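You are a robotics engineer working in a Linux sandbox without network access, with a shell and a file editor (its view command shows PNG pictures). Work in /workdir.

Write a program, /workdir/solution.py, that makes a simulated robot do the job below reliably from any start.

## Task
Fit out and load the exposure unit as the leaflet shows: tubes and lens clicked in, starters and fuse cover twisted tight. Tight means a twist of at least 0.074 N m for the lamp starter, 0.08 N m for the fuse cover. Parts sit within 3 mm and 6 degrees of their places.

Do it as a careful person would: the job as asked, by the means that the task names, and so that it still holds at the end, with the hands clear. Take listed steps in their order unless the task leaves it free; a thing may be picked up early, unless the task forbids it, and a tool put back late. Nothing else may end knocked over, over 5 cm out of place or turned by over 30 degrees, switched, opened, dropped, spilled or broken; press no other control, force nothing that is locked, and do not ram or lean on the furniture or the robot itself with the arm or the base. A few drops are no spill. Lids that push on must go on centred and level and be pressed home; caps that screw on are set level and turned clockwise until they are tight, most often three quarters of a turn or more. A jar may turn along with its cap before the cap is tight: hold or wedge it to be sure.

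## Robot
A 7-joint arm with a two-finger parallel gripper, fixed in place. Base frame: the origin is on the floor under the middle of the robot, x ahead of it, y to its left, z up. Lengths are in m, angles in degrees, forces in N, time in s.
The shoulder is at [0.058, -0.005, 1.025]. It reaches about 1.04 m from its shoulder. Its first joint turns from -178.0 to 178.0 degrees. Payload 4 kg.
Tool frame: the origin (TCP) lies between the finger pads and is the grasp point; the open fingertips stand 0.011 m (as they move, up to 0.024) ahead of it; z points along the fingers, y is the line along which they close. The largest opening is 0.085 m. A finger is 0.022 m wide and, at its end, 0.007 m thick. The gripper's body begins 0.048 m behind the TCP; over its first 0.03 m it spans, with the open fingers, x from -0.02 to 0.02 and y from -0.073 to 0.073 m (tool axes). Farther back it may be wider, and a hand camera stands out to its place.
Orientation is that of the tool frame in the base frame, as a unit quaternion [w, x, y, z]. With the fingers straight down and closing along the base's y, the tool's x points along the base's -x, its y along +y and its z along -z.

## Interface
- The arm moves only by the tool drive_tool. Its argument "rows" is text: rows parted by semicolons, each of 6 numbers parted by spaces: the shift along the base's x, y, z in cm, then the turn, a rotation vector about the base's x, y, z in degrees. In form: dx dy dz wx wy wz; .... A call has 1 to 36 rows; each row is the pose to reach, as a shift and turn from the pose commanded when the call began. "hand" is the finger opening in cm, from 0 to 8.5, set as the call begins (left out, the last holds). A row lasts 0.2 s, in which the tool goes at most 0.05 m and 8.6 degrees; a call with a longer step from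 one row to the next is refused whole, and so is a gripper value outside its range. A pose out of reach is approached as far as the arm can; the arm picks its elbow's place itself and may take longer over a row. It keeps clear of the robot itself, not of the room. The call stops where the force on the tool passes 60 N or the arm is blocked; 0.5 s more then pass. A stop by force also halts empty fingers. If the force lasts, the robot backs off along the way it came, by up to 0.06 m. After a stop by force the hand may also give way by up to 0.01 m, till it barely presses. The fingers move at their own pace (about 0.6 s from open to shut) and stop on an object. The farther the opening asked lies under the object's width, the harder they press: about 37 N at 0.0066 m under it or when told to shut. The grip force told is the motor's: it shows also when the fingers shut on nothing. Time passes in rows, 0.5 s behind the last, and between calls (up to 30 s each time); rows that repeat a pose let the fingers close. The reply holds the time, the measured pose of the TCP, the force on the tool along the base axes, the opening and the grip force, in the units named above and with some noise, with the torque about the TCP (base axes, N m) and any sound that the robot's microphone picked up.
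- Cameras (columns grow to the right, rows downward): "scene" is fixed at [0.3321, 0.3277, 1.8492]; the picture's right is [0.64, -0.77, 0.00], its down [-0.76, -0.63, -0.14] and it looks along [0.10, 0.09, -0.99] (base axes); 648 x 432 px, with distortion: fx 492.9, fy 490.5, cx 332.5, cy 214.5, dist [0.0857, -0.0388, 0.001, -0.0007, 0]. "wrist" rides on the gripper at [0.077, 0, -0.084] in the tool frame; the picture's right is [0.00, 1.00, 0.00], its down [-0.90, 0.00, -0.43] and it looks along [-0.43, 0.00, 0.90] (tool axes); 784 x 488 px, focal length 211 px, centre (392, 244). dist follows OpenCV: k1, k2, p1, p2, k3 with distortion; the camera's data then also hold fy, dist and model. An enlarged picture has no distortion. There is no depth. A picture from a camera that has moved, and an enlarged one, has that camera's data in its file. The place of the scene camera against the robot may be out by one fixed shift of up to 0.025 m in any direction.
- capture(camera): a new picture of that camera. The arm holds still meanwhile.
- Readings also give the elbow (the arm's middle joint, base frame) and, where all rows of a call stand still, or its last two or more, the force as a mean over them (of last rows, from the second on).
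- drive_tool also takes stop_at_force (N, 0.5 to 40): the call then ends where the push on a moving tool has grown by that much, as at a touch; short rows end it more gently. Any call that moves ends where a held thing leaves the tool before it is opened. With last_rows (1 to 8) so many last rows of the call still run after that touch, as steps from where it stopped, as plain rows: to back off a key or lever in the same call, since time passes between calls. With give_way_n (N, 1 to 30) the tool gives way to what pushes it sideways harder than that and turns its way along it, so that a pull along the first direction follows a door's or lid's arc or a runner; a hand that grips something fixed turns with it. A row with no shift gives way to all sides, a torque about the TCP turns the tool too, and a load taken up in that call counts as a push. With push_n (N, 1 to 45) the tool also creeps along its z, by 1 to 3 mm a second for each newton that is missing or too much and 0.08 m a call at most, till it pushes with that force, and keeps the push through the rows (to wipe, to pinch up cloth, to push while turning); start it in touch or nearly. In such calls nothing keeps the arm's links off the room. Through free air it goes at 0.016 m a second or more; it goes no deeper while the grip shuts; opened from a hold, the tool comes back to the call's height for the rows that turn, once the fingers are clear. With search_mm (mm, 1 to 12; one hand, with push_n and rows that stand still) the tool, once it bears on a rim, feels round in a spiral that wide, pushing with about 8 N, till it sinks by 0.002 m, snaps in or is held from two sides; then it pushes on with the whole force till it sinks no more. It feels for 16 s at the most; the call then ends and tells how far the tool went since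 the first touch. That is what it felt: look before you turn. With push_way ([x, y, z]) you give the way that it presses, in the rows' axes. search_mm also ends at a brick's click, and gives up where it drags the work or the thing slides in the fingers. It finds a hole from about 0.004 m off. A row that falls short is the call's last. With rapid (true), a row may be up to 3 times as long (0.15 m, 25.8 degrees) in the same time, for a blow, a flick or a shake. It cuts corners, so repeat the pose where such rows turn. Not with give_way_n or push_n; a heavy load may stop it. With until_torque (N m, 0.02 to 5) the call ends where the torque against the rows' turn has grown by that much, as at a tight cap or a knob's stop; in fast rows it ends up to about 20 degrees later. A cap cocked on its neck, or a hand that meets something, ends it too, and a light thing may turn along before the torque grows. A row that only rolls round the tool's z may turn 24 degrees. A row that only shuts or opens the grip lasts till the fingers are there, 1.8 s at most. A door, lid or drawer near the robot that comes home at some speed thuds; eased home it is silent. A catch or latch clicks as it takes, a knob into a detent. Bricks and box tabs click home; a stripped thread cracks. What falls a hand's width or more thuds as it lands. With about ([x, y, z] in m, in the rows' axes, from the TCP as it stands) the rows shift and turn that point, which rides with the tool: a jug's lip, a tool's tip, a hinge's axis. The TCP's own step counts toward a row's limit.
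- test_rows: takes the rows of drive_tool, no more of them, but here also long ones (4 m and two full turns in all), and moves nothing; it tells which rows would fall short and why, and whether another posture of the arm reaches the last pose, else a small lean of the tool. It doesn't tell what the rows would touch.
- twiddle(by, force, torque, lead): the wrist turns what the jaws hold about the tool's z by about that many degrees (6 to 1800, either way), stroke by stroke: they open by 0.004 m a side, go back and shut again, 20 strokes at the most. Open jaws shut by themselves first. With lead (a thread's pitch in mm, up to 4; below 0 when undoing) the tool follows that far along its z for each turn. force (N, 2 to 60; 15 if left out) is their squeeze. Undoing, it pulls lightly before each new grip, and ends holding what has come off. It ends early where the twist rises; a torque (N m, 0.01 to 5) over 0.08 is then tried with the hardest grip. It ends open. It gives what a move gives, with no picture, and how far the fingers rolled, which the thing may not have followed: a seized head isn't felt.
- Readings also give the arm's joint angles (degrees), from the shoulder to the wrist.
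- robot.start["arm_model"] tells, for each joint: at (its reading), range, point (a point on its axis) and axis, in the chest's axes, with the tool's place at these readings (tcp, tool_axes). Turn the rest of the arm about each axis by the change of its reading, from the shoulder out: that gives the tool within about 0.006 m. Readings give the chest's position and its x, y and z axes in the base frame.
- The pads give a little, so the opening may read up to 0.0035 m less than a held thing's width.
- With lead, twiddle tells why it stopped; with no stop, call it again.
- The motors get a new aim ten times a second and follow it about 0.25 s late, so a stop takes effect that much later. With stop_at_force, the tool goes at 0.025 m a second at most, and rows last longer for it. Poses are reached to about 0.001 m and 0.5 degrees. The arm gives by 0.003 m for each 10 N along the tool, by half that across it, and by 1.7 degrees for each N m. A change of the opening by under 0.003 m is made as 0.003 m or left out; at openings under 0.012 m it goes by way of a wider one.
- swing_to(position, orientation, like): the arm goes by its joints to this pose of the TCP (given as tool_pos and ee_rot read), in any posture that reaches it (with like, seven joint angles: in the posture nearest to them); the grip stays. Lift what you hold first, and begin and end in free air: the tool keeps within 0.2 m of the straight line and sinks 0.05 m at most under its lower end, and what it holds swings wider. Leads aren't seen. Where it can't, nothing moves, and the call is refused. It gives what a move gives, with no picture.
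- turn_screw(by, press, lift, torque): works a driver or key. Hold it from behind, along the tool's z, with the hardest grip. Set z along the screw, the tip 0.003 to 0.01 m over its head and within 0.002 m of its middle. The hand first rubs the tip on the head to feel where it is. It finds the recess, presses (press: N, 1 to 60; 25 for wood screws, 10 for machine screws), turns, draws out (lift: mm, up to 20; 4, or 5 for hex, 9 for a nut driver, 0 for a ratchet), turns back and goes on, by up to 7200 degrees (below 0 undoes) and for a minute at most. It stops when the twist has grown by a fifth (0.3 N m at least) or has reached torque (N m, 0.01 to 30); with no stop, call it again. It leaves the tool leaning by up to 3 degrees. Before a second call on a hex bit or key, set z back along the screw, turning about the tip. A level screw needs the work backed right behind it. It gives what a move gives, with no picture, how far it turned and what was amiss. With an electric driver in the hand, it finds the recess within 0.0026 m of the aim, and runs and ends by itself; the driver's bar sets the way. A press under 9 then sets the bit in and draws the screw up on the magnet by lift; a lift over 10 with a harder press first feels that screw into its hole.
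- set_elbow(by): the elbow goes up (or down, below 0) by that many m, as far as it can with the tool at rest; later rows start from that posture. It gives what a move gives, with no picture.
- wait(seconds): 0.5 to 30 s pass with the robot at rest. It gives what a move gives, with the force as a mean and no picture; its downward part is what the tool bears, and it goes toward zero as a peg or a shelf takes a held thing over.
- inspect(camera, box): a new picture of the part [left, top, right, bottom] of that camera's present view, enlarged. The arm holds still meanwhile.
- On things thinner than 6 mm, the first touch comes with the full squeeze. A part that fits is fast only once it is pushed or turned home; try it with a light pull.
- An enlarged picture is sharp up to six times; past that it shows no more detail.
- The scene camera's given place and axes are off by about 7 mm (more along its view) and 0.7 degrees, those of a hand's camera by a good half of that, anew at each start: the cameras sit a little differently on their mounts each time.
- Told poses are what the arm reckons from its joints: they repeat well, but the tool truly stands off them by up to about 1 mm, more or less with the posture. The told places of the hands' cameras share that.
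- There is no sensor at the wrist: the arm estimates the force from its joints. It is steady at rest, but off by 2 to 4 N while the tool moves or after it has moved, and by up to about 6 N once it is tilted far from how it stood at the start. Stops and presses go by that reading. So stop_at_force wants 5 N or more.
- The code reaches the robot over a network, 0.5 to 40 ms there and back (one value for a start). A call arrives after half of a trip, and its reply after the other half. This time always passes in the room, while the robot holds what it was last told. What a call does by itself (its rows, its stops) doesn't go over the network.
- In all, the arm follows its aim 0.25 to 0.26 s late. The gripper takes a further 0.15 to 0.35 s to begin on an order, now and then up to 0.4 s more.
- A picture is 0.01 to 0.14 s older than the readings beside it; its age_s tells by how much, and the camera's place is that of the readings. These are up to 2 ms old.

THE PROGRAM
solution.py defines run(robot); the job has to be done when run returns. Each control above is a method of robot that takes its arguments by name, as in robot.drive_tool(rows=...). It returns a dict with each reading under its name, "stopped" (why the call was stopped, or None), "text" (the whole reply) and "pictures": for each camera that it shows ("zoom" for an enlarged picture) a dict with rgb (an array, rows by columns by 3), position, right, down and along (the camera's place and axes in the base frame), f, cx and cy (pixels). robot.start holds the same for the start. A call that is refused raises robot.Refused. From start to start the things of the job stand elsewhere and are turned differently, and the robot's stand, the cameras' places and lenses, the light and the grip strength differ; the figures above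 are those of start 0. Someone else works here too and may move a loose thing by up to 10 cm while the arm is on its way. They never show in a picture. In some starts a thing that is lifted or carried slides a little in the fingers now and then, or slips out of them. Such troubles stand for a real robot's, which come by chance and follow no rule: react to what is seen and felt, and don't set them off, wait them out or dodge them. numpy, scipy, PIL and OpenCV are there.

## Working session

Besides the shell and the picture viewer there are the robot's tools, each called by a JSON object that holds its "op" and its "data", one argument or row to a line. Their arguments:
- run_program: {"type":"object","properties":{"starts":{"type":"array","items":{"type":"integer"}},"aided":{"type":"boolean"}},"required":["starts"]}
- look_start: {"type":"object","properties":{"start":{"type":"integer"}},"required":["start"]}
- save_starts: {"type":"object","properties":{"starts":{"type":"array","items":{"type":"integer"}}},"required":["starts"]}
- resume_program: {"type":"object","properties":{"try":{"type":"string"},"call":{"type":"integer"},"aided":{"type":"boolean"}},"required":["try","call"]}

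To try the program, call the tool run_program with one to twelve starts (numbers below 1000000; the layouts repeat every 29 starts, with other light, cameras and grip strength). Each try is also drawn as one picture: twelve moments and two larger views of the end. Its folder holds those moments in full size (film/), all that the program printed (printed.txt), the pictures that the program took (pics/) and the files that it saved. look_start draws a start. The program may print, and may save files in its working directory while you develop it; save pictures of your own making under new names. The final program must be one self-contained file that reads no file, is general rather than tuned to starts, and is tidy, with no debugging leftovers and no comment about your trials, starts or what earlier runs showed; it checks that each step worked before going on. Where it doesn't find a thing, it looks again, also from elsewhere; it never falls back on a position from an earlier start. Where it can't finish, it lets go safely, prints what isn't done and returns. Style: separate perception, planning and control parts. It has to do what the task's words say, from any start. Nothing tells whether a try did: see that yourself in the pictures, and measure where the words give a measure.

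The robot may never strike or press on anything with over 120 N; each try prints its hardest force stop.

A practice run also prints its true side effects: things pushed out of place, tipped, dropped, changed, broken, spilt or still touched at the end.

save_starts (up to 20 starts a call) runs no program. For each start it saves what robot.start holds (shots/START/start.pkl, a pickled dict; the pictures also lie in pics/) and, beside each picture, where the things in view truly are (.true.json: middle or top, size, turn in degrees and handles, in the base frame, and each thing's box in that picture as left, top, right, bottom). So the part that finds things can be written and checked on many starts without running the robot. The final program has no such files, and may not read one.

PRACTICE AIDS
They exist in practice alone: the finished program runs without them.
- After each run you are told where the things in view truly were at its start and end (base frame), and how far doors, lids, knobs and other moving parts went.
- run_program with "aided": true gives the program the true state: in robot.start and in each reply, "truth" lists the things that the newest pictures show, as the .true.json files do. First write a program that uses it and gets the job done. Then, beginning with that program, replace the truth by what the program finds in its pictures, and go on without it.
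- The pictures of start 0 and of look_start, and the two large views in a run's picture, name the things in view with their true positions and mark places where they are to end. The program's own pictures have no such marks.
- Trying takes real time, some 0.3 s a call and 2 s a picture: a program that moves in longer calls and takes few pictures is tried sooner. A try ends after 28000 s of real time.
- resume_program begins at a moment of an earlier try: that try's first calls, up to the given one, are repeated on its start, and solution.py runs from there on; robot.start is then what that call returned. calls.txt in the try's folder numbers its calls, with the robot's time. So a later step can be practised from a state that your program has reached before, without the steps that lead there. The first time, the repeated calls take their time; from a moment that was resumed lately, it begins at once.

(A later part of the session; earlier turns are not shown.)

```bash
cd /workdir; cat src/c_perception.py
```

```text
# =====================================================================================
# Perception
# =====================================================================================

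LIKELY, SURE = 0.45, 0.72


class View:
    """One picture and the camera that took it. fingers: the solids of the hand that may show in it."""

    def __init__(self, rgb, focal, centre, camera, fingers=(), tint=np.zeros(3)):
        self.rgb, self.f, self.centre = np.asarray(rgb, np.float32), focal, np.array(centre)
        self.camera, self.fingers, self.tint = camera, list(fingers), tint
        smooth = cv2.GaussianBlur(self.rgb, (0, 0), 0.8)
        level = cv2.GaussianBlur(self.rgb, (0, 0), 3) + 20
        self.slopes = [cv2.Sobel(smooth, -1, dx, 1 - dx, scale=1 / 8) / level for dx in (1, 0)]
        self.grain = max(float(np.median(length(self.slopes[0][::4, ::4]))), 0.004)

    @staticmethod
    def of(picture, mount=np.eye(4), fingers=(), tint=np.zeros(3)):
        rgb, focal, centre = picture['rgb'], picture['f'], (picture['cx'], picture['cy'])
        if 'dist' in picture:
            lens = np.array([[focal, 0, centre[0]], [0, picture.get('fy', focal), centre[1]], [0, 0, 1]])
            plain = np.array([[focal, 0, centre[0]], [0, focal, centre[1]], [0, 0, 1]])
            rgb = cv2.undistort(np.ascontiguousarray(rgb), lens, np.array(picture['dist'], float), None, plain)
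        told = frame(picture['right'], picture['down'], picture['along'], np.array(picture['position']) * 1000)
        return View(rgb, focal, centre, told @ mount, fingers, tint)

    def window(self, point, radius, pixel):
        """The neighbourhood of a point, resampled to pixels of the given size."""
        zoom, half = 1 / (pixel * self.scale(point)), int(radius / pixel)
        corner = self.project(point) * zoom - half
        source = cv2.GaussianBlur(self.rgb, (0, 0), max(0.4 / zoom, 0.3))
        rgb = cv2.warpAffine(source, np.c_[np.eye(2) * zoom, -corner], (2 * half + 1,) * 2, borderMode=cv2.BORDER_REPLICATE)
        return View(rgb, self.f * zoom, self.centre * zoom - corner, self.camera, self.fingers, self.tint)

    def colours(self, points):
        columns, rows = np.clip(np.rint(self.project(points)), 0, np.array(self.rgb.shape[1::-1]) - 1).astype(int).T
        return self.rgb[rows, columns]

    @property
    def eye(self):
        return place(self.camera)

    def project(self, points):
        p = (points - self.eye) @ self.camera[:3, :3]
        return p[..., :2] * (self.f / np.maximum(p[..., 2:], 1)) + self.centre

    def scale(self, points):
        """Pixels per mm at the points."""
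        return self.f / np.maximum((points - self.eye) @ self.camera[:3, 2], 1)

    def frames(self, points, border=3):
        pixels = self.project(points)
        return ((pixels > border) & (pixels < np.array(self.rgb.shape[1::-1]) - 1 - border)).all(-1)

    def shows(self, points, blockers=(), border=3):
        """Which of the points (one row each) are in the picture and not covered."""
        seen = self.frames(points, border)
        seen[seen] = ~hidden(self.eye, points[seen], self.fingers + list(blockers))
        return seen


def sample(image, pixels):
    """Image values at a two-dimensional array of pixel positions."""
    return cv2.remap(image, pixels.astype(np.float32), None, cv2.INTER_LINEAR, borderMode=cv2.BORDER_CONSTANT)


def hues(rgb):
    logs = np.log(rgb + 8)
    return np.stack([logs[..., 0] - logs[..., 1], logs[..., 2] - logs[..., 1], logs.mean(-1)], -1)


def paintedness(rgb, tint):
    """For each paint, how much more a colour looks like it than like the bench."""
    miss = ((hues(rgb) - tint).astype(np.float32)[..., None, :] - PAINTS[:, :3]) / PAINTS[:, 3:]
    likeness = np.exp(-0.5 * (miss * miss).sum(-1))
    backdrop = likeness[..., [BLUE, PLY, BAIZE]]
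    rival = backdrop.sum(-1, keepdims=True) + 0.05 + likeness
    rival[..., [BLUE, PLY, BAIZE]] -= backdrop
    return likeness / rival


def tint_of(views, bench):
    """The light's colour and the camera's gain, from the blue of the control panel."""
    points = apply(bench, grid(spaced(112, 200, 4), spaced(-98, 98, 4), [PANEL]))
    colours = np.vstack([view.colours(points)[view.shows(points)] for view in views])
    return np.median(hues(colours), 0) - PAINTS[BLUE, :3]


class Probe:
    """The picture's edges found across a shape's outline, within a reach."""

    def __init__(self, view, shape, pose, reach, blockers=()):
        points, tangents = shape.outline(pose, view.eye)
        seen = view.shows(points, blockers)
        self.view, self.points = view, points[seen]
        self.count = len(self.points)
        if not self.count:
            return
        pixels = view.project(self.points)
        along = view.project(self.points + tangents[seen]) - pixels
        self.weight, along = np.minimum(length(along) / 8, 1), normed(along)
        across = along[:, ::-1] * [-1, 1]
        scale = view.scale(self.points)
        self.reach = np.clip(reach * np.median(scale), 2.5, 90)
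        offsets = np.arange(-np.ceil(self.reach) - 2, np.ceil(self.reach) + 2.5)
        strip = pixels[:, None] + across[:, None] * offsets[:, None]
        gx, gy = (sum(sample(slope, strip + along[:, None] * k) for k in (-2, 0, 2)) / 3 for slope in view.slopes)
        strength = length(gx * across[:, None, :1] + gy * across[:, None, 1:])
        sideways = length(gx * along[:, None, :1] + gy * along[:, None, 1:])[:, 1:-1]
        before, here, after = strength[:, :-2], strength[:, 1:-1], strength[:, 2:]
        is_peak = (here >= before) & (here > after) & (here > 2.5 * view.grain) & (here > 1.8 * sideways)
        self.offsets = offsets[1:-1] + is_peak * 0.5 * (before - after) / np.minimum(before - 2 * here + after, -1e-6)
        self.peaks = is_peak * here / (here + 8 * view.grain)
        depthward = -((pixels - view.centre) * across).sum(1) / view.f
        self.slope = np.column_stack([across, depthward]) @ view.camera[:3, :3].T * scale[:, None]

    def motion(self, about):
        """Pixels across the outline per mm and degree that the shape moves."""
        return np.hstack([self.slope, np.radians(np.cross(self.points - about, self.slope))])

    def match(self, expected, width):
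        """The best edge near each expected offset, and the trust that it deserves."""
        miss = (self.offsets - expected[:, None]) / width
        best = (self.peaks * np.exp(-0.5 * miss ** 2)).argmax(1)
        rows = np.arange(self.count)
        return self.offsets[rows, best], self.peaks[rows, best] / (1 + 2 * miss[rows, best] ** 2) ** 2

    def tally(self, expected, width):
        """For each row of expected offsets, how much of the outline lies near an edge."""
        columns = self.peaks.shape[1]
        nearby = cv2.dilate(self.peaks.astype(np.float32), np.ones((1, 2 * int(width) + 1)))
        nearby = cv2.GaussianBlur(nearby, (0, 1), max(width / 2, 0.5)) * self.weight[:, None].astype(np.float32)
        index = np.clip(np.rint(expected + (columns - 1) / 2), 0, columns - 1).astype(np.int32)
        return nearby.ravel()[index + np.arange(self.count, dtype=np.int32) * columns].sum(1)


def search(shape, pose, views, steps, grain, blockers=()):
    """The pose, out of small steps from the given one, whose outline best lies on edges. grain: their spacing."""
    reach = length(steps[:, :3]).max() + np.radians(length(steps[:, 3:]).max()) * shape.radius + grain
    score = np.zeros(len(steps))
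    for view in views:
        probe = Probe(view, shape, pose, reach, blockers)
        if probe.count:
            expected = steps.astype(np.float32) @ probe.motion(place(pose)).T.astype(np.float32)
            score += probe.tally(expected, 0.5 * grain * np.median(view.scale(probe.points)))
    return stepped(pose, steps[score.argmax()])


def solve(probes, jacobians, stiffness, pull):
    """The parameter step that best lays the outlines on edges; the prior is stiffness @ step = pull."""
    step = np.zeros(stiffness.shape[1])
    for share in np.geomspace(1, 0.25, 10):
        A, b = stiffness.T @ stiffness, stiffness.T @ pull
        for probe, J in zip(probes, jacobians):
            offsets, trust = probe.match(J @ step, max(probe.reach * share, 1))
            weighted = J.T * (trust * probe.weight)
            A, b = A + weighted @ J, b + weighted @ offsets
        step = np.linalg.solve(A, b)
    return step


def refine(shape, pose, views, spread, reach, blockers=(), axes=np.eye(4)):
    """Fits a shape's pose to the edges in the views. spread: how far off it may be along and about the axes."""
    stiffness = np.kron(np.eye(2), axes[:3, :3].T) / np.array(spread)[:, None]
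    start = pose
    for each in (reach, reach / 2, min(reach / 4, 0.8)):
        probes = [p for p in (Probe(view, shape, pose, each, blockers) for view in views) if p.count]
        pose = stepped(pose, solve(probes, [p.motion(place(pose)) for p in probes], stiffness,
                                   stiffness @ step_between(pose, start)))
    return pose


def support(shape, pose, views, blockers=()):
    """The share of a shape's outline that lies on edges, and how many pixels of outline are seen."""
    found = total = 0
    for view in views:
        probe = Probe(view, shape, pose, 0.5, blockers)
        if probe.count:
            found += (probe.weight * np.minimum(2 * probe.match(np.zeros(probe.count), probe.reach)[1], 1)).sum()
            total += probe.weight.sum()
    return found / max(total, 1e-6), total * 8


def locate_unit(bench, views, reach, blockers=()):
    """The bench's pose as the views have it, up to a reach from the given one."""
    for span, grain in ((reach, max(reach / 6, 1)), (2, 0.7)):
        across = spaced(-span, span, grain)
        steps = grid(across, across, across[::2], [0], [0], across[::2] / 4)
        bench = search(UNIT, bench, views, steps, grain, blockers)
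    spread = 0.7 if len(views) == 1 else 0.01
    return refine(UNIT, bench, views, (3, 3, 3, spread, spread, 1), 1.5, blockers)


def track_unit(bench, views, blockers):
    """The unit's pose after it may have been nudged along the board."""
    fits = []
    for span in (0, 6, 25):
        across = spaced(-span, span, max(span / 8, 1))
        start = search(UNIT, bench, views, grid(across, across, [0], [0], [0], across / 3), max(span / 8, 1), blockers)
        found = refine(UNIT, start, views, (2, 2, 0.01, 0.001, 0.001, 0.7), 2 + span / 10, blockers)
        fits.append((support(UNIT, found, views, blockers)[0] - span / 500, found))
    return max(fits, key=lambda fit: fit[0])[1]


def adjust(bench, views, sightings):
    """Fits the bench's pose and the wrist camera's mount to each view's own sighting. Returns both."""
    spread = np.r_[20, 20, 20, 0.01, 0.01, 5, 6, 6, 6, 1, 1, 1, np.tile([0.25] * 3 + [0.03] * 3, len(views))]
    probes = [Probe(view, UNIT, seen, 0.5) for view, seen in zip(views, sightings)]
    matches = [probe.match(np.zeros(probe.count), 1.5) for probe in probes]
    mount = np.eye(4)
    for _ in range(3):
        A, b = np.diag(spread ** -2), np.zeros(len(spread))
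        b[6:12] = step_between(mount, np.eye(4)) / spread[6:12] ** 2
        for k, (view, seen, probe, (offsets, trust)) in enumerate(zip(views, sightings, probes, matches)):
            J = np.zeros((probe.count, len(spread)))
            J[:, :6] = probe.motion(place(seen))
            J[:, 6:12] = J[:, 12 + 6 * k:18 + 6 * k] = -probe.motion(view.eye) @ np.kron(np.eye(2), view.camera[:3, :3])
            expected = view.camera @ inverse(view.camera @ mount) @ bench
            weighted = J.T * (trust * probe.weight)
            A, b = A + weighted @ J, b + weighted @ (offsets - J[:, :6] @ step_between(seen, expected))
        step = np.linalg.solve(A, b)
        bench, mount = stepped(bench, step[:6]), stepped(mount, step[6:12])
    return bench, mount


def calibration(bench, views):
    """The bench's exact pose and the error of the wrist camera's mount, from views all round the unit."""
    sightings = [locate_unit(bench, [view], 12) for view in views]
    for _ in range(2):
        supports = np.array([support(UNIT, seen, [view])[0] for seen, view in zip(sightings, views)])
        good = np.flatnonzero(supports > 0.8 * np.median(supports))
        bench, mount = adjust(bench, [views[k] for k in good], [sightings[k] for k in good])
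        sightings = [locate_unit(view.camera @ inverse(view.camera @ mount) @ bench, [view], 2) for view in views]
    return bench, mount


def resemblance(shape, pose, views, blockers=()):
    """From 0 to 1, how well the views show the shape at this pose, by its edges and its paints."""
    agreement, area = np.zeros(len(PAINTS)), np.zeros(len(PAINTS))
    for view in views:
        points, areas, paints = shape.skin(pose, view.eye)
        seen = view.shows(points, blockers)
        if seen.any():
            likeness = paintedness(view.colours(points[seen]), view.tint)[np.arange(seen.sum()), paints[seen]]
            agreement += np.bincount(paints[seen], likeness * areas[seen], len(PAINTS))
            area += np.bincount(paints[seen], areas[seen], len(PAINTS))
    if area.sum() < 60:
        return 0.0
    weight = np.sqrt(area) * np.where(np.arange(len(PAINTS)) == METAL, 0.3, 1)
    paint = weight @ (agreement / np.maximum(area, 1e-6)) / weight.sum()
    return support(shape, pose, views, blockers)[0] * min(0.25 + paint * 1.25, 1)


def spill(kind, pose, views):
    """How much the surroundings of a supposed part have its paints too, as they do on a cloth or a label."""
    solids, likenesses = moved(kind.shape.solids, pose), [np.zeros(1)]
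    halo = np.vstack([solid.grown(4).shell(kind.shape.radius / 4) for solid in solids])
    for view in views:
        beside = view.frames(halo) & ~hidden(view.eye, 2 * halo - view.eye, [solid.grown(1.5) for solid in solids])
        likenesses.append(paintedness(view.colours(halo[beside]), view.tint)[:, kind.keys].max(1))
    return np.concatenate(likenesses).mean()


def paint_map(kind, points, views, fixtures, known, beyond):
    """For each point, how much of the kind's key paints shows there, leaving out known things up to so far beyond it."""
    total, count = np.zeros(len(points)), np.zeros(len(points))
    for view in views:
        seen = np.flatnonzero(view.frames(points))
        likeness = paintedness(view.colours(points[seen]), view.tint)[:, kind.keys].sum(1)
        clear, painted = np.ones(len(seen), bool), points[seen[likeness > 0.1]]
        clear[likeness > 0.1] = (view.shows(painted, fixtures)
                                 & ~hidden(view.eye, painted + beyond * normed(painted - view.eye), known))
        total[seen] += likeness * clear
        count[seen] += clear
    return total / np.maximum(count, 1)


def seeds(kind, bench, views, fixtures, others, region, anywhere):
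    """Bench points near which the kind's key paints show, the likeliest first."""
    cell = 2 if kind.shape.radius < 25 else 4
    size = int((2 if kind.square else 1.4) * kind.radius / cell) | 1
    xs, ys = (np.arange(low, high, cell) for low, high in region)
    floor = grid(xs, ys, [0.0])
    floor[:, 2] = ground(floor)
    points, scores = floor + Z * np.array(kind.levels)[:, None, None], []
    known = [solid.grown(2) for thing in others for solid in thing.solids]
    for layer in points:
        score = paint_map(kind, apply(bench, layer), views, fixtures, known, 0 if anywhere else 60)
        score = cv2.blur(np.float32(score * ((floor[:, 2] <= 0) | anywhere)).reshape(len(xs), -1), (size, size))
        scores.append(score if kind.square else cv2.morphologyEx(score, cv2.MORPH_TOPHAT, np.ones((4 * size + 1,) * 2)))
    points, scores = points.reshape(-1, 3), np.ravel(scores)
    for _ in range(2 * kind.count + 10 + 15 * anywhere):
        best = scores.argmax()
        if scores[best] < 0.1:
            return
        yield points[best]
        scores[length(points[:, :2] - points[best, :2]) < max(kind.radius * 1.5, 14, kind.half * 0.5)] = 0


def evidence(window):
    """Per pixel: the likeness to each paint, then the edge strength in eight directions."""
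    gx, gy = window.slopes
    edges = [length(gx * np.cos(a) + gy * np.sin(a)) for a in np.arange(8, dtype=np.float32) * np.pi / 8]
    edges = [np.maximum(a - b, 0) / (a + 0.06) for a, b in zip(edges, edges[4:] + edges[:4])]
    return np.dstack([paintedness(window.rgb, window.tint), cv2.dilate(np.dstack(edges), np.ones((2, 2)))])


def guesses(kind, bench, seed, views, blockers, count=3):
    """The resting poses at a bench point that best fit the views."""
    pixel = float(np.clip(kind.shape.radius / 30, 0.6, 2))
    span = 66 if kind is TUBE else 14 + 0.4 * kind.radius
    offsets = grid(*[spaced(-span, span, min(2.5 * pixel, 3))] * 2, [0.0])
    centre = apply(bench, seed)
    windows = [view.window(centre, kind.shape.radius + 1.2 * span + 12, pixel) for view in views]
    maps, ranked = [evidence(window) for window in windows], []
    for turn in resting_turns(kind):
        near = offsets if kind.square else offsets[kind.shape.solids[0].distance(offsets @ turn[:3, :3]) < 9]
        spots, body = near + seed * [1, 1, 0], apply(turn, kind.shape.patches[:40, :3]) * [0.8, 0.8, 1]
        lowest = apply(turn, kind.shape.edges[:, :3])[:, 2].min()
        spots[:, 2] = (ground(spots[:, None] + body) - body[:, 2]).max(1) + body[:, 2].min() - lowest + kind.perch
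        pose, score, weight = bench @ shift(seed) @ turn, np.zeros(len(spots)), 1e-6
        for view, window, layers in zip(views, windows, maps):
            outline, tangents = kind.shape.outline(pose, view.eye)
            skin, areas, paints = kind.shape.skin(pose, view.eye)
            along = window.project(outline + tangents) - window.project(outline)
            directions = np.rint(np.arctan2(along[:, 1], along[:, 0]) * 8 / np.pi + 4).astype(int) % 8
            a, b = evenly(length(along), 60), evenly(areas / np.sqrt(np.bincount(paints, areas)[paints]), 60)
            points, layer = np.vstack([outline[a], skin[b]]), np.r_[directions[a] + len(PAINTS), paints[b]]
            seen = view.shows(points, blockers)
            moves = window.project(apply(bench, spots)) - window.project(centre)
            strides = np.array([1, len(layers)]) * layers.shape[2]
            index = np.rint(window.project(points[seen])).astype(int) @ strides + layer[seen]
            score += layers.take(index + (np.rint(moves).astype(int) @ strides)[:, None], mode='clip').sum(1)
            weight += 0.7 * seen.sum() + 0.3 * len(seen)
        ranked.append((score.max() / weight, bench @ shift(spots[score.argmax()]) @ turn))
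    ranked.sort(key=lambda entry: -entry[0])
    DEBUG(kind,seed,ranked[:3]) #DBG
    return [pose for score, pose in ranked[:count] if score > max(0.88 * ranked[0][0], 0.25)]


def evenly(weights, count):
    """Indices of so many samples, spread by weight."""
    return np.searchsorted(np.cumsum(weights), (np.arange(count) + 0.5) / count * weights.sum())


def settle(kind, bench, pose):
    """The pose exactly level and on the ground, if the part is about so; else None."""
    axis = pose[:3, 2]
    ideal = np.sign(axis[2]) * Z if abs(axis[2]) > 0.7 else normed(axis * [1, 1, 0])
    local = inverse(bench) @ aligning(axis, ideal, place(pose)) @ pose
    rise = ground(place(local)) + (kind.half + kind.perch if abs(axis[2]) > 0.7 else kind.radius - 0.2) - local[2, 3]
    if angle(axis, ideal) < 120 / kind.shape.radius and abs(rise) < 2.5:
        return bench @ shift(rise * Z) @ local
    return None


def pin_down(kind, bench, pose, views, blockers, spread=4.0):
    """Fits a part from a rough pose. Returns the pose and its resemblance."""
    twist = np.degrees(spread / kind.shape.radius)
    pose = refine(kind.shape, pose, views, [spread] * 3 + [twist] * 3, spread, blockers)
    rivals = {COVER: [spin(Z * a) for a in (0, 15)], TUBE: [shift(Z * a) for a in (0, -4, 4, -12, 12)]}.get(kind)
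    if rivals:
        pose = max((refine(kind.shape, pose @ T, views, (2, 2, 2, 5, 5, 10), 1.5, blockers) for T in rivals),
                   key=lambda each: resemblance(kind.shape, each, views, blockers))
    score, level = resemblance(kind.shape, pose, views, blockers), settle(kind, bench, pose)
    if level is not None:
        level = refine(kind.shape, level, views, (2, 2, 0.05, 0.03, 0.03, twist), 1.2, blockers)
        level_score = resemblance(kind.shape, level, views, blockers)
        if level_score > score - 0.04:
            return level, level_score
    return pose, score


def follow_up(kind, pose, views, blockers):
    """Fits a part that may have crept a little along the ground. Returns the pose and its resemblance."""
    pose = refine(kind.shape, pose, views, (3, 3, 0.2, 0.3, 0.3, np.degrees(3 / kind.shape.radius)), 3, blockers)
    return pose, resemblance(kind.shape, pose, views, blockers)


def in_hand(kind, pose, tool, views, blockers):
    """Fits a part between the fingers, where it may have slid or swung. Returns the pose and its resemblance."""
    twist = min(np.degrees(2 / kind.shape.radius), 3)

    def fit(start, slide):
        found = refine(kind.shape, start, views, (slide, 0.7, slide, twist / 2, 2 * twist, twist), 2.5, blockers, tool)
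        return found, resemblance(kind.shape, found, views, blockers)

    fits = [fit(pose, 1.0)]
    slides = grid(spaced(-12, 12, 1.5), [0], spaced(-6, 15, 1.5)) @ tool[:3, :3].T
    for swing in np.array([0, 1, -1, 2, -2, 3, -3, 4, -4]) * 3 * twist:
        if max(score for _, score in fits) > SURE:
            break
        start = spin(tool[:3, 1] * swing, place(tool) + 15 * tool[:3, 2]) @ pose
        found, score = fit(search(kind.shape, start, views, np.c_[slides, 0 * slides], 1.5, blockers), 3.0)
        fits.append((found, score - 0.06))
    return max(fits, key=lambda each: each[1])


def seat_seen(seat, world, views):
    """The pose of a seat as the views have it: on the unit or, for a weight, on the pad's pin."""
    if seat.kind is RING:
        pad = next(thing for thing in world.things if thing.kind is PAD)
        pose = refine(PAD.shape, pad.pose, views, (1, 1, 0.2, 0.2, 0.2, 1), 1.5, world.parts(pad))
        return shift((place(pose) - place(world.bench)) * [1, 1, 0]) @ world.bench @ seat.pose
    return refine(UNIT, world.bench, views, (1, 1, 0.02, 0.01, 0.01, 0.1), 1.5, world.parts()) @ seat.pose


def outline_of(kind, pose, margin):
    """Points that a picture must take in to show a part and a margin round it."""
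    return np.vstack([solid.grown(margin).shell(25) for solid in moved(kind.shape.solids, pose)])


def best_views(views, point, blockers, count=3):
    seeing = [view for view in views if view.shows(point[None], blockers, 6)[0]]
    return sorted(seeing, key=lambda view: -view.scale(point) * normed(view.eye - point)[2] ** 2)[:count]


def detect(kind, wanted, bench, views, fixtures, others, region, anywhere=False):
    """Up to so many parts of a kind in a region of the bench; with anywhere, also on the unit and on other things."""
    found, blockers = [], fixtures + [solid for thing in others for solid in thing.solids]
    for seed in seeds(kind, bench, views, fixtures, others, region, anywhere):
        point = apply(bench, seed)
        near = best_views(views, point, blockers)
        if not near or any(gap(point[None], thing.solids) < 6 for thing in found if thing.score > SURE):
            continue
        fits = [pin_down(kind, bench, pose, near, blockers) for pose in guesses(kind, bench, seed, near, blockers)]
        DEBUG(kind,seed,[f[::-1] for f in fits]) #DBG
        if fits:
            pose, score = max(fits, key=lambda fit: fit[1])
            found = distinct(found + [Thing(kind, pose, score * (1 - spill(kind, pose, near) ** 1.5))], others)
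        if sum(thing.score > SURE for thing in found) >= wanted:
            break
    return found[:wanted]


def distinct(candidates, others):
    """The convincing candidates that don't take the room of a better one or of another thing."""
    kept = []
    for thing in sorted(candidates, key=lambda each: -each.score):
        core = np.vstack([solid.grown(-3).shell(8) for solid in thing.solids])
        if thing.score > LIKELY and gap(core, [s for other in kept + others for s in other.solids]) > 0:
            kept.append(thing)
    return kept


def rough_bench(views, centre, span, headings, cell):
    """The bench pose, level with a point and round it, at which a blue case best lies on a yellow board."""
    half = int(530 / cell)
    pattern = grid(*[np.arange(-half, half + 1) * cell] * 2, [0.0])
    axis = np.arange(-int(span / cell) - half, int(span / cell) + half + 1) * cell
    layers, ranked = [], []
    for level in (PANEL, 0):
        points = centre + grid(axis, axis, [level])
        total, count = np.zeros(len(points)), np.zeros(len(points))
        for view in views:
            seen = view.frames(points)
            red, blue, _ = (hues(view.colours(points[seen])) - np.median(hues(view.rgb[::8, ::8]), (0, 1))).T
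            total[seen] += np.clip(blue - red, -0.25, 0.25)
            count[seen] += 1
        layers.append((total / np.maximum(count, 1)).reshape(len(axis), -1).astype(np.float32))
    for turn in headings:
        surface = ground(apply(spin(-Z * turn), pattern)).reshape(2 * half + 1, -1)
        case, board = (np.float32(surface == level) for level in (PANEL, 0))
        score = (cv2.matchTemplate(layers[0], case / case.sum(), cv2.TM_CCORR)
                 - cv2.matchTemplate(layers[1], board / board.sum(), cv2.TM_CCORR))
        at = axis[half + np.array(np.unravel_index(score.argmax(), score.shape))]
        ranked.append((score.max(), shift(centre + np.r_[at, 0]) @ spin(Z * turn)))
    return max(ranked, key=lambda entry: entry[0])[1]


def sight_bench(bench, views):
    """The bench's pose from wide wrist views, some cm and degrees from the given one, and how well it fits."""
    headings = heading(bench[:3, 0]) + np.arange(-8, 9, 1.5)
    fits = [locate_unit(rough_bench(views, place(bench) + Z * rise, 120, headings, 5), views, 12) for rise in range(-48, 49, 16)]
    supports = [support(UNIT, fit, views)[0] for fit in fits]
    return fits[np.argmax(supports)], max(supports)
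```

```bash
cd /workdir; cat src/d_planning.py; cat dev/dbg.py dev/build.py dev/x2.py dev/L dev/v.py tmp/ed.py
```

```text
# =====================================================================================
# Planning
# =====================================================================================

SHOULDER = np.array([60.0, 0, 1025])
UPPER_ARM, FOREARM, WRIST = 420.8, 314.3, 309.5
DOWN = spin(X * 180)
STAND_OFF, HOVER = 45, 14
TWIST_STEP = 15


class Seat:
    """Where a part belongs in the bench frame.

    depth: how far the part goes in. stroke: the last of that way, which takes a press or a twist.
    torque, turn: the twist that locks it. slack: the last of the way, which it may drop.
    """

    def __init__(self, kind, at, depth, stroke=0.0, torque=0.0, turn=0, slack=0):
        self.kind, self.pose = kind, shift(at) @ spin(Y * 90 * (kind is TUBE))
        self.depth, self.stroke, self.torque, self.turn, self.slack = depth, stroke, torque, turn, slack
        self.clicks, self.pitch = stroke > 0 and not turn, stroke * 360 / max(turn, 1)

    def miss(self, bench, pose):
        """How far a part is from the seat; under 1 it is in it."""
        step = step_between(pose, nearest_likeness(self.kind, bench @ self.pose, pose))
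        return max(length(step[:3]) / 2.6, length(step[3:]) / min(np.degrees(2.6 / self.kind.shape.radius), 5))


SEATS = [*(Seat(TUBE, (0, y, 26.5), 18, stroke=1) for y in CLIP_ROWS),
         *(Seat(STARTER, (*at, 65), 8.5, stroke=1, torque=0.074, turn=90) for at in SOCKETS),
         Seat(FUSE, (*POST, 67), 24.5, slack=5), Seat(LENS, (*STUB, 58), 9, stroke=2),
         Seat(COVER, (*POST, 78), 23, stroke=4, torque=0.08, turn=720),
         Seat(GLASS, (0, 0, 56.5), 7), Seat(SCREEN, (0, 0, 64.2), 14), Seat(PAD, (0, 0, 90.2), 24),
         Seat(RING, (0, 0, 89), 46.5), Seat(RING, (0, 0, 105), 30.5)]


class World:
    """What is known of the bench and the things on it."""

    def __init__(self, bench):
        self.bench, self.things, self.forgotten, self.doubted = bench, [], [], []

    @property
    def fixtures(self):
        return moved(UNIT.solids + BOARD.solids[:2], self.bench)

    @property
    def canopy(self):
        """The room that any loose part may take, wherever it has been moved to."""
        return Solid.box((-700, 800), (-300, 200), (-20, 72)).moved(self.bench)

    def shift_bench(self, bench):
        """Takes a new pose for the unit, and the fitted parts along with it."""
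        for thing in self.things:
            if thing.fitted:
                thing.pose = bench @ inverse(self.bench) @ thing.pose
        self.bench = bench

    def local(self, point):
        return apply(inverse(self.bench), point)

    def loose(self, kind=None):
        return [thing for thing in self.things if not thing.fitted and kind in (None, thing.kind)]

    def missing(self, kind):
        return kind.count - sum(thing.kind is kind for thing in self.things)

    def forget(self, thing, doubted=False):
        self.things.remove(thing)
        self.forgotten.append(thing)
        self.doubted += [thing] * doubted

    def phantoms(self, kind):
        """What was twice taken for such a part and was none at a close look."""
        doubted = [thing for thing in self.doubted if thing.kind is kind]
        return [a for a in doubted if sum(length(place(a.pose) - place(b.pose)) < 12 for b in doubted) > 1]

    def others(self, thing):
        return [other for other in self.things if other is not thing]

    def parts(self, without=None):
        return [solid for thing in self.others(without) for solid in thing.solids]

    def blockers(self, without=None):
        return self.fixtures + self.parts(without)

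    def obstacles(self, without=None):
        return self.blockers(without) + moved(BOARD.solids[2:] + [TABLE_TOP] + KEEP_OUT, self.bench)


def posture(tools):
    """The distance from shoulder to wrist and the seven joint angles, with the elbow up."""
    x, z = tools[..., :3, 0], tools[..., :3, 2]
    way = tools[..., :3, 3] - z * WRIST - SHOULDER
    span, along, side = length(way), normed(way), normed(np.cross(Z, way))
    bend = np.arccos(np.clip((span ** 2 + FOREARM ** 2 - UPPER_ARM ** 2) / (2 * span * FOREARM), -1, 1))[..., None]
    forearm = along * np.cos(bend) - np.cross(along, side) * np.sin(bend)
    upper_arm, hinge = normed(way - forearm * FOREARM), normed(np.cross(forearm, z))
    joints = [np.arctan2(way[..., 1], way[..., 0]), np.arctan2(dot(upper_arm, np.cross(side, Z)), upper_arm[..., 2]),
              0 * span, np.arccos(np.clip(dot(upper_arm, forearm), -1, 1)),
              -np.arctan2(dot(z, side), dot(z, np.cross(side, forearm))), np.arccos(np.clip(dot(z, forearm), -1, 1)),
              np.arctan2(dot(x, hinge), dot(x, np.cross(z, hinge)))]
    return span, np.degrees(np.stack(joints, -1))


def ramp(value, easy, limit):
    """A cost that is 0 up to the easy value, 1 at the limit and endless beyond it."""
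    share = np.maximum((value - easy) / (limit - easy), 0)
    return np.where(share > 1, np.inf, share ** 2)


def strain(tools):
    span, joints = posture(tools)
    swivel, bend, roll = np.abs(np.moveaxis(joints[..., 4:], -1, 0))
    return (ramp(span, 680, 720) + ramp(span, 350, 285) + ramp(swivel, 45, 100) + ramp(bend, 35, 15)
            + ramp(bend, 92, 110) + ramp(roll, 100, 150))


def tilt(tools):
    return np.degrees(np.arccos(np.clip(-tools[..., 2, 2], -1, 1)))


def hand_cloud(opening, closed=None):
    """Points on the hand; with the finger tips also where they stand when closed to the second opening."""
    sections = [(opening, back) for back in (0, 3, 7, 13, 20, 28, 38, 49, 62, 78)] + [(closed or opening, 0)]
    points = []
    for width, back in sections:
        wide, thick = np.interp(back, [38, 49], [11, 19.5]), np.interp(back, [0, 7, 49, 78], [7, 12, 31, 31 + (85 - width) / 5])
        level = finger_lead(width) + 11 - back
        points.append(Solid.box((-wide, wide), (width / 2, width / 2 + thick), (level, level)).shell(6 + back / 12))
    points = np.vstack(points)
    return np.vstack([points, points * [1, -1, 1], BODY_CLOUD])


BODY_CLOUD = np.vstack([solid.shell(40 if solid.is_round else 18) for solid in HAND_BODY])


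def clearances(cloud, tools, solids, enough=10.0):
    """For each tool pose and solid, the room between them; the hand's body counts as a little bigger than it is."""
    points = (cloud @ tools[:, :3, :3].transpose(0, 2, 1) + tools[:, None, :3, 3]).reshape(-1, 3)
    allowance = np.clip(-0.06 * cloud[:, 2], 0, 6)
    room = np.full((len(tools), len(solids)), enough)
    extents = [np.abs(solid.pose[:3, :3]) @ solid.half + enough + 6 for solid in solids]
    for k, (solid, extent) in enumerate(zip(solids, extents)):
        near = np.flatnonzero(points[:, 2] < solid.pose[2, 3] + extent[2])
        for axis in (0, 1):
            near = near[np.abs(points[near, axis] - solid.pose[axis, 3]) < extent[axis]]
        np.minimum.at(room[:, k], near // len(cloud), solid.distance(points[near]) - allowance[near % len(cloud)])
    return room


def awkwardness(cloud, tools, obstacles, steepest):
    """The cost of working at each of the tool poses: for lean, reach and nearness to things."""
    cost = 1.5 * ramp(tilt(tools), 0, steepest) + strain(tools)
    cost += np.maximum(strain(shift(40 * Z) @ tools), strain(tools @ shift(-STAND_OFF * Z)))
    flat, tools = cost.reshape(-1), tools.reshape(-1, 4, 4)
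    for points in (cloud[cloud[:, 2] > cloud[:, 2].max() - 2], cloud):
        open_ones = np.flatnonzero(np.isfinite(flat))
        for batch in np.array_split(open_ones, len(open_ones) * len(points) // 200000 + 1):
            room = clearances(points, tools[batch], obstacles)
            flat[batch] += np.where(room.min(1) < 0.8, np.inf, (points is cloud) * (2 / np.maximum(room, 0.8) - 0.2).sum(1))
    return cost


class Grips:
    """The ways to hold a kind of part: tool poses in the part's frame, with their costs.

    face: the points (x, z) that the pads may bear on. noses: how far down the part the pads may reach.
    bites: how far they may reach past the part's axis.
    """

    def __init__(self, width, face, noses, slants, bites=(), sides=(np.eye(4),), balance=None):
        self.width, tip = width, finger_lead(width) + 11
        face, tools, holds, offsets = np.insert(face, 1, 0, axis=1), [], [], []
        for slant in slants:
            sine, cosine = np.sin(np.radians(slant)), np.cos(np.radians(slant))
            for nose in noses:
                for bite in [11 * cosine + 5 * sine] + list(bites) * (slant >= 25):
                    tool = shift(11 * cosine - bite, 0, nose + 11 * sine) @ spin(Y * slant) @ DOWN @ shift(-tip * Z)
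                    for side in sides:
                        flipped = side[2, 2] < 0
                        x, _, z = apply(inverse(tool), face * (-1 if flipped else 1)).T
                        bearing = np.clip(np.min([11 - np.abs(x), tip - z, z - tip + 37], 0) / 2.5, 0, 1)
                        for roll in (0, 180):
                            tools.append(side @ tool @ spin(Z * roll))
                            holds.append(bearing.sum())
                            offsets.append(0 if balance is None else bearing @ face[:, balance] / max(bearing.sum(), 1))
        holds = np.array(holds) / min(max(holds), 16 * len(set(face[:, 0])))
        costs = 2.5 * ramp(holds, 1, 0.2) + (np.array(offsets) / 6) ** 2
        self.tools, self.costs = np.array(tools)[np.isfinite(costs)], costs[np.isfinite(costs)]


def axis_line(low, high):
    return grid([0.0], np.arange(low, high + 0.5))


def bar_face(low, high):
    return grid(np.arange(-20, 21, 2.0), np.arange(low, high + 0.5))


ANY_SLANT, EITHER_END = [0, 8, 16, 24, 31, 38, 45, 52, 60, 75, 90], [np.eye(4), spin(Y * 180)]
GRIPS = {
    TUBE: Grips(15.8, axis_line(-30, 30), [-11], [90, 80, 70, 60], [6.3, 8.5], balance=2),
    STARTER: Grips(21.2, axis_line(-15, 15), [-11, -5, -1, 4], ANY_SLANT, [6, 8.5], EITHER_END),
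    FUSE: Grips(10.2, axis_line(-18, 18), [-11, -4, 2, 5, 8], ANY_SLANT, [3.4, 4.1]),
    LENS: Grips(21, axis_line(-10, 2), [-14, -8, -6.5, -4.5], ANY_SLANT, [6, 8.5], EITHER_END),
    COVER: Grips(27, axis_line(-14, 13), [-11, -6, -1], ANY_SLANT, [8.5, 11], EITHER_END),
    RING: Grips(52, axis_line(-8, 8), [-6, -4], ANY_SLANT[:-2]),
    PAD: Grips(14, axis_line(-6, 34), [4, 12], ANY_SLANT[:6], sides=[spin(Z * a) for a in range(0, 90, 15)]),
    GLASS: Grips(14, bar_face(-4, 8), [-3.5, -0.5], ANY_SLANT[:5], balance=0,
                 sides=[spin(Z * a) @ shift(90 * Y) @ spin(Z * b) for a in range(0, 360, 90) for b in (0, 180)]),
    SCREEN: Grips(18, bar_face(-9, 13), [-8, -2, 2.5], ANY_SLANT[:6], balance=0,
                  sides=[shift(71 * Y) @ spin(Z * b) for b in (0, 180)])}


def likenesses(kind, pose):
    """The poses in which a part looks and fits the same, in anticlockwise order about its axis."""
    if not kind.square:
        axis = pose[:3, 2]
        side = normed(np.cross(Z, axis)) if abs(axis[2]) < 0.999 else pose[:3, 1]
        pose = frame(np.cross(side, axis), side, axis, place(pose))
    step = 360 if kind is GLASS else 90 if kind.square else 7.5 if kind is TUBE else TWIST_STEP
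    return np.array([pose @ end @ spin(Z * a) for end in EITHER_END[:1 + (kind in REVERSIBLE)]
                     for a in np.arange(0, 360, step)])


def nearest_likeness(kind, pose, present):
    """The likeness of a pose that takes the least turn from the present one."""
    if kind.square:
        return min(likenesses(kind, pose), key=lambda each: length(step_between(present, each)[3:]))
    axis = pose[:3, 2] * (np.sign(pose[:3, 2] @ present[:3, 2]) if kind in REVERSIBLE else 1)
    return shift(place(pose) - place(present)) @ aligning(present[:3, 2], axis, place(present)) @ present


class Move:
    """One pick and place. start and goal are poses of the part, grip is the tool's pose in the part's frame."""

    def __init__(self, thing, start, grip, goal, seat, cost):
        self.thing, self.start, self.grip, self.goal, self.seat, self.cost = thing, start, grip, goal, seat, cost


class Planner:
    """Finds the next move for one thing; for one that is in the hand, with the grip that it has."""

    def __init__(self, world, thing, grip=None):
        self.world, self.thing, self.kind = world, thing, thing.kind
        self.obstacles, grips = world.obstacles(thing), GRIPS[thing.kind]
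        self.cloud = hand_cloud(grips.width + 8, grips.width)
        if grip is not None:
            self.grips, self.costs, self.starts = grip[None], np.zeros(1), thing.pose[None]
            return
        starts = likenesses(self.kind, thing.pose)
        costs = awkwardness(self.cloud, starts @ grips.tools[:, None], self.obstacles, 62) + grips.costs[:, None]
        usable = np.isfinite(costs.min(1))
        self.grips, self.costs, self.starts = grips.tools[usable], costs.min(1)[usable], starts[costs.argmin(1)[usable]]

    def move_to(self, pose, seat=None):
        """The cheapest move to a pose, or None."""
        goals = likenesses(self.kind, pose)
        twisted = seat is not None and seat.torque > 0
        tools = shift(Z * (seat.slack if seat else 0)) @ goals @ self.grips[:, None]
        costs = awkwardness(self.cloud, tools, self.obstacles, 33 if twisted else 62)
        if twisted:
            ahead = np.maximum.accumulate([np.roll(costs, k, 1) for k in range(9)])
            costs = np.minimum(ahead[8], ahead[3] + 1.5)
        costs = costs + self.costs[:, None]
        if not np.isfinite(costs).any():
            return None
        grip, goal = np.unravel_index(costs.argmin(), costs.shape)
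        return Move(self.thing, self.starts[grip], self.grips[grip], goals[goal], seat, costs.min())

    def free_spots(self, count):
        """Roomy places on the board, within easy reach and not far from the thing."""
        size = self.kind.shape.radius
        spots = apply(self.world.bench, grid(*(spaced(low + size + 20, high - size - 20, 12) for low, high in (BOARD_X, BOARD_Y)), [0]))
        room = gap(spots[:, None] + Z * 14, [s for s in self.obstacles if gap(s.pose[None, :3, 3], [Solid(self.world.bench, (2e3, 2e3, 0.1))]) > 0
                                            and place(s.pose)[2] > place(self.world.bench)[2]]) - size
        cost = (2 * ramp(room, 70, 10) + length(spots - place(self.thing.pose)) / 300
                + ramp(np.abs(length((spots - SHOULDER)[:, :2]) - 560), 60, 200))
        for _ in range(count):
            best = cost.argmin()
            if np.isfinite(cost[best]):
                yield spots[best]
            cost[length(spots - spots[best]) < 55] = np.inf

    def standing(self):
        """Moves that stand the thing upright on a free spot."""
        if self.kind is not TUBE:
            for spot in self.free_spots(4):
                yield self.move_to(shift(spot + Z * self.kind.half - place(self.world.bench)) @ self.world.bench)

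    def lying(self):
        """Moves that lay the thing on a free spot, with its top where a leaning hand can get at it."""
        if not self.kind.square:
            for spot in self.free_spots(3):
                for turn in (115, 150, 210, 245):
                    pose = shift(spot + Z * self.kind.radius) @ spin(Z * (heading(spot - SHOULDER) + turn)) @ spin(Y * 90)
                    move = self.move_to(pose)
                    if move:
                        tools = pose @ spin(Y * -45) @ DOWN @ np.array([shift(-20 * Z) @ spin(Z * a) for a in (0, 180)])
                        move.cost += min(awkwardness(self.cloud, tools, self.obstacles[:0] + [s for s in self.obstacles if place(s.pose)[2] > place(self.world.bench)[2]], 62).min(), 6)
                        yield move

    def toward(self, seat):
        """The move into the seat or else, where that is awkward, one to where the thing can be gripped better."""
        upright = self.kind is not TUBE and (abs if self.kind in REVERSIBLE else float)(self.thing.pose[2, 2]) > 0.85
        direct = self.move_to(self.world.bench @ seat.pose, seat)
        if direct and (upright or direct.cost < 6):
            return direct
        staged = cheapest(self.standing())
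        if staged:
            staged.cost += 3
        move = cheapest([direct, staged]) or cheapest(self.lying())
        return move

    def aside(self):
        return cheapest(self.standing()) or cheapest(self.lying())


def cheapest(moves):
    return min(filter(None, moves), key=lambda move: move.cost, default=None)


def widest_opening(tool, width, obstacles):
    """The finger opening for a grip: wide, as far as there is room."""
    for opening in np.minimum(width + np.array([24, 18, 13]), 85):
        if clearances(hand_cloud(opening), (tool @ shift(-2 * Z))[None], obstacles).min() > 2.5:
            return opening
    return width + 9


def twist_range(tool, axis_point, width, obstacles):
    """How far the hand can turn clockwise, and anticlockwise, about an upright axis."""
    cloud, angles = hand_cloud(width + 8, width), np.arange(5, 305, 5)
    limits = []
    for way in (-1, 1):
        tools = np.array([spin(Z * way * a, axis_point) @ tool for a in angles])
        free = np.isfinite(strain(tools)) & (clearances(cloud, tools, obstacles).min(1) > 0.5)
        limits.append(5 * np.argmin(np.r_[free, False]))
    return limits


def twist(tool, axis_point, degrees, pitch):
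    """Poses that turn the tool clockwise about an upright axis, going down with a thread's pitch."""
    angles = np.linspace(0, degrees, int(abs(degrees) / 7.5) + 2)[1:]
    return [shift(-Z * pitch * a / 360) @ spin(-Z * a, axis_point) @ tool for a in angles]


def twisted_by(start, end, most):
    """The clockwise turn about the upright between two poses, known to be from about 0 to most."""
    turn = end[:3, :3] @ start[:3, :3].T
    return most / 2 + wrapped(-heading(turn[:, 0]) - most / 2)


def leaning(lean, facing):
    """The tool pointing down with the camera toward a heading, then leant by a rotation vector."""
    return spin(lean) @ spin(Z * facing) @ DOWN


def attitude(tool, last_joint):
    """The lean and the heading of a tool pose; the heading counts whole turns as the last joint does."""
    lean = normed(np.cross(-Z, tool[:3, 2])) * tilt(tool)
    near = heading(place(tool) - tool[:3, 2] * WRIST - SHOULDER) + last_joint
    return lean, near + wrapped(heading((spin(-lean) @ tool)[:3, 0]) - near)


def eased(tool):
    """The tool leant about its TCP until the wrist is neither too far from the shoulder nor too near."""
    for _ in range(40):
        span = posture(tool)[0]
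        if 280 <= span <= 721:
            break
        tool = spin(normed(np.cross(place(tool) - SHOULDER, Z)) * np.sign(span - 500), place(tool)) @ tool
    return tool


def straight(start, goal, pace, swing=8.0):
    """Poses along the straight way, at most so many mm and degrees apart."""
    step = step_between(start, goal)
    count = int(max(length(step[:3]) / pace, length(step[3:]) / swing)) + 1
    return [stepped(start, step * k / count) for k in range(1, count + 1)]


def route(start, last_joint, goal, cloud, obstacles, pace):
    """Poses that lead up, across at the lowest safe height, and down."""
    ends = np.array([np.r_[place(tool), *lean, facing] for tool, (lean, facing) in
                     ((start, attitude(start, last_joint)), (goal, attitude(goal, posture(goal)[1][6])))])
    way = ends[1] - ends[0]
    count = int(max(length(way[:3]) / pace, (length(way[3:6]) + abs(way[6])) / 7.5)) + 1
    line = [shift(row[:3]) @ leaning(row[3:6], row[6]) for row in np.linspace(*ends, count + 1)]
    for level in ends[:, 2].min() + np.arange(0, 400, 12):
        across = [eased(shift(Z * max(level - tool[2, 3], 0)) @ tool) for tool in line]
        dense = [pose for a, b in zip(across, across[1:]) for pose in straight(a, b, 14, 4)]
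        if clearances(cloud, np.array(across[:1] + dense), obstacles, 11.0).min() > 10:
            break
    poses = straight(start, across[0], 20)
    poses += poses[-1:] + [pose for a, b in zip(across, across[1:]) for pose in straight(a, b, 45)]
    return poses + poses[-1:] + straight(across[-1], goal, 14)


def viewpoint(target, eye, mount, present, obstacles, cloud, facing=None):
    """A tool pose that brings the wrist camera near the given eye point, with the target well in view."""
    outward = heading(target - SHOULDER)
    leans = [lean for lean in grid(*[np.arange(-48, 49, 12)] * 2, [0]) if length(lean) < 62]
    facings = outward + np.arange(-135, 136, 22.5) if facing is None else facing + np.arange(-45, 46, 15)
    turns = np.array([spin(lean) for lean in leans])[:, None] @ np.array([leaning(0 * Z, f) for f in facings])
    inward = -spin(Z * outward)[:3, 0]
    offsets = np.array([inward * a + Z * b for a in (0, 30, 60, 100, 150, 220, -40, -90) for b in (0, 35, 70)])
    tools = np.repeat(turns[None], len(offsets), 0)
    tools[..., :3, 3] = (eye + offsets)[:, None, None] - turns[..., :3, :3] @ place(mount)
    ray = np.einsum('o...ij,oi->o...j', tools[..., :3, :3], normed(target - eye - offsets))
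    cost = (strain(tools) + 0.5 * ramp(tilt(tools), 0, 62) + (length(offsets) / 40)[:, None, None]
            + ramp(np.abs(ray[..., 0]), 0, 0.2) + ramp(np.abs(ray[..., 1]), 0, 0.6) + ramp(ray[..., 2], 0.7, 0.6))
    if facing is None:
        cost += 0.6 * (1 - tools[..., :3, 0] @ present[:3, 0])
    else:
        cost += ((facings - facing) / 20) ** 2
    tools = tools.reshape(-1, 4, 4)[np.argsort(cost, None)[:min(np.isfinite(cost).sum(), 600)]]
    for batch in np.array_split(tools, 20):
        clear = batch[clearances(cloud, batch, obstacles, 16.0).min(1) > 15]
        if len(clear):
            return clear[0]
    return None


import json as _json, time as _time, pickle as _pickle, traceback as _tb
np.set_printoptions(precision=2,suppress=True,linewidth=200,legacy='1.25')
_S=dict(call=0,pic=0,truth=None,shots=[],w=None,log=[],setbacks=[],t=0)
_KN={'lamp tube':TUBE,'lamp starter':STARTER,'cartridge fuse':FUSE,'pilot lens':LENS,'fuse cover':COVER,'glass top':GLASS,'coated screen':SCREEN,'pressure pad':PAD,'ring weight':RING}
def DEBUG(*a): pass
def _p(*a):
    if 'f' not in _S: _S['f']=open('log.txt','w',buffering=1)
    print(*a,file=_S['f'])
def _b(T):
    w=_S['w']
    return T if w is None or w.world is None else inverse(w.world.bench)@T
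def LOG(arm,reply):
    _S['call']+=1; _S['t']=reply['t']
    extra=[l for l in reply['text'].split('\n') if l.split(':')[0] not in ('t','tool_pos','ee_rot','wrist_force','wrist_torque','gripper_width','gripper_force','joint angles','elbow','chest position','chest axes',"joints allow a turn about the tool's z of",'mean force','stops so far')]
    _p('      #%d t%.0f'%(_S['call']-1,reply['t']),place(_b(arm.tool)).round(1),'F',arm.force.round(1),'T',arm.torque.round(3).tolist(),'w%.1f g%.0f'%(arm.opening,reply['gripper_force']),np.round(reply['joint angles']).astype(int),*extra)
def SHOT(w,reply):
    _S['call']+=1; _S['pic']+=1; _S['truth']=reply.get('truth'); _S['w']=w
    _p('      #%d pic %d'%(_S['call']-1,_S['pic']-1))
    _S['shots'].append(dict(call=_S['call']-1,tool=w.arm.tool,opening=w.arm.opening,mount=w.mount,tint=w.tint,bench=w.world and w.world.bench,truth=_S['truth'],
        things=[(t.kind.name,t.pose,t.fitted,t is w.held) for t in (w.world.things if w.world else [])],grip=w.grip))
def DUMP(): _pickle.dump(_S['shots'],open('shots.pkl','wb'))
def TRUE(kind,pose,truth=None):
    l=[t for t in (truth or _S['truth'] or []) if _KN.get(t['name']) is kind]
    if not l: return ''
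    t=min(l,key=lambda t:length(np.array(t['centre'])*1000-place(pose))); B=_S['w'].world.bench
    return 'err %s true tilt %s yaw %.0f'%(((place(pose)-np.array(t['centre'])*1000)@B[:3,:3]).round(1),t['tilt'],wrapped(t['yaw']-heading(B[:3,0])))
def _fmt(a):
    if isinstance(a,Thing):
        T=_b(a.pose); return '<%s %s ax %s s%.2f %s>'%(a.kind.name.split()[-1],place(T).round(1),T[:3,2].round(2) if not a.kind.square else '%.1f/%.1f'%(angle(T[:3,2],Z),wrapped(heading(T[:3,0]),90)),a.score,TRUE(a.kind,a.pose))
    if isinstance(a,Move):
        return 'move %s cost %.1f tilt %d->%d goal %s %s grip %s q7 %d->%d'%(a.thing.kind.name,a.cost,tilt(a.start@a.grip),tilt(a.goal@a.grip),place(_b(a.goal)).round(),'seat' if a.seat else 'stage',place(a.grip).round(1),posture(a.start@a.grip)[1][6],posture(a.goal@a.grip)[1][6])
    if isinstance(a,Scout):
        tr=[t for s in _S['shots'][::-1][:14] for t in s['truth'] or []]; old=_S['truth']; _S['truth']=tr
        r=''.join('\n   '+_fmt(t) for t in a.world.things if not t.fitted); _S['truth']=old; return r
    if isinstance(a,np.ndarray) and a.shape==(4,4): return '%s yaw %.2f'%(place(a).round(1),heading(a[:3,0]))
    if isinstance(a,list) and a and isinstance(a[0],float): return str(np.array(a))
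    if isinstance(a,list): return ' '.join(map(_fmt,a))
    if isinstance(a,float): return '%.2f'%a
    return str(a)
def NOTE(*a):
    if a[0]=='SETBACK': _S['setbacks'].append('#%d %s'%(_S['call'],a[1]))
    _p('*','[%.0f]'%_time.process_time(),*map(_fmt,a))
_run=run
def run(robot):
    try: (globals().get('experiment') or _run)(robot)
    except Exception: _p(_tb.format_exc()); print(_tb.format_exc()[-500:])
    finally:
        DUMP(); w=_S["w"]
        if w is None: return
        print('fitted',sum(t.fitted for t in w.world.things),'calls',_S['call'],'pics',_S['pic'],'cpu %.0f'%_time.process_time(),'|','; '.join(_S['setbacks'])[:600])
"""build.py [final | experiment.py]"""
import sys,glob
src=''.join(open(f).read() for f in sorted(glob.glob('/workdir/src/*.py')))
if sys.argv[1:]==['final']: src=''.join(l for l in src.splitlines(True) if '#DBG' not in l)
else:
    src+=open('/workdir/dev/dbg.py').read()
    for f in sys.argv[1:]: src+='\n'+open(f).read()
compile(src,'solution.py','exec'); open('/workdir/solution.py','w').write(src)
def experiment(robot):
    arm=Arm(robot); c=place(arm.tool); t0=arm.tool; out=[]
    def tr():
        r=robot.inspect(camera='wrist',box=[300,200,484,400])
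        l=[t for t in r['truth'] if length(np.array(t['centre'])*1000-c)<45 and t['name'] in('lamp starter','fuse cover')]
        return (l[0]['yaw'],l[0]['centre'][2]) if l else None
    print(tr())
    for k in range(1,31):
        arm.follow(twist(arm.aim,c,5 if k>1 else 60,4 if k<8 else 0))
        print('%.1f T%.3f F%.1f'%(twisted_by(t0,arm.tool,250),arm.torque[2],arm.force[2]),arm.heard,arm.stopped or '',tr() if k%2 else '',end=' | ')
    arm.set_hand(30); print('open',arm.torque,tr())
#!/bin/bash
# L run from to : compact log between calls ; notes only with N=1
f=$(ls -d /workdir/runs/$1 | tail -1)/log.txt
awk -v a=${2:-0} -v b=${3:-99999} -v n=${N:-0} '/^ +#[0-9]+/{c=substr($1,2)+0; if(n)next} c>=a&&c<=b{sub(/^ +#/,"#"); if(n)printf "#%d ",c; print}' $f | sed -E 's/ +/ /g; s/\[ /[/g; s/ \]/]/g; s/the force on the tool changed by as much as was asked/FORCE/; s/\* \[[0-9]+\]/*/' | cut -c1-${W:-230}
"""v.py run size cols pic[:kindword] ... : pictures with the believed poses drawn"""
from ds import *
V=shots(sys.argv[1]); size=int(sys.argv[2]); K={k.name:k for k in KINDS}; ims=[]
calls=[e['call'] for e in V.log]
for a in sys.argv[4:]:
    c,*w=a.split(':'); v=V[calls.index(int(c))]; e=v.e
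    items=[(K[n].shape,T) for n,T,f,h in e['things'] if w and w[0] in n]+([(UNIT,e['bench'])] if w and w[0]=='unit' else [])
    ims.append(draw(v,items,size/784,0.8,label=a))
sheet(ims,int(sys.argv[3]))
def sub(path,*pairs):
    s=open('/workdir/'+path).read()
    for a,b in zip(pairs[::2],pairs[1::2]):
        assert s.count(a)==1,(s.count(a),a)
        s=s.replace(a,b)
    open('/workdir/'+path,'w').write(s)
def between(path,a,b,new):
    """replace from the start of a up to (not including) b; b=None: to the end"""
    s=open('/workdir/'+path).read(); assert s.count(a)==1,(s.count(a),a); i=s.index(a); j=len(s) if b is None else s.index(b,i+1)
    open('/workdir/'+path,'w').write(s[:i]+new+s[j:])
```

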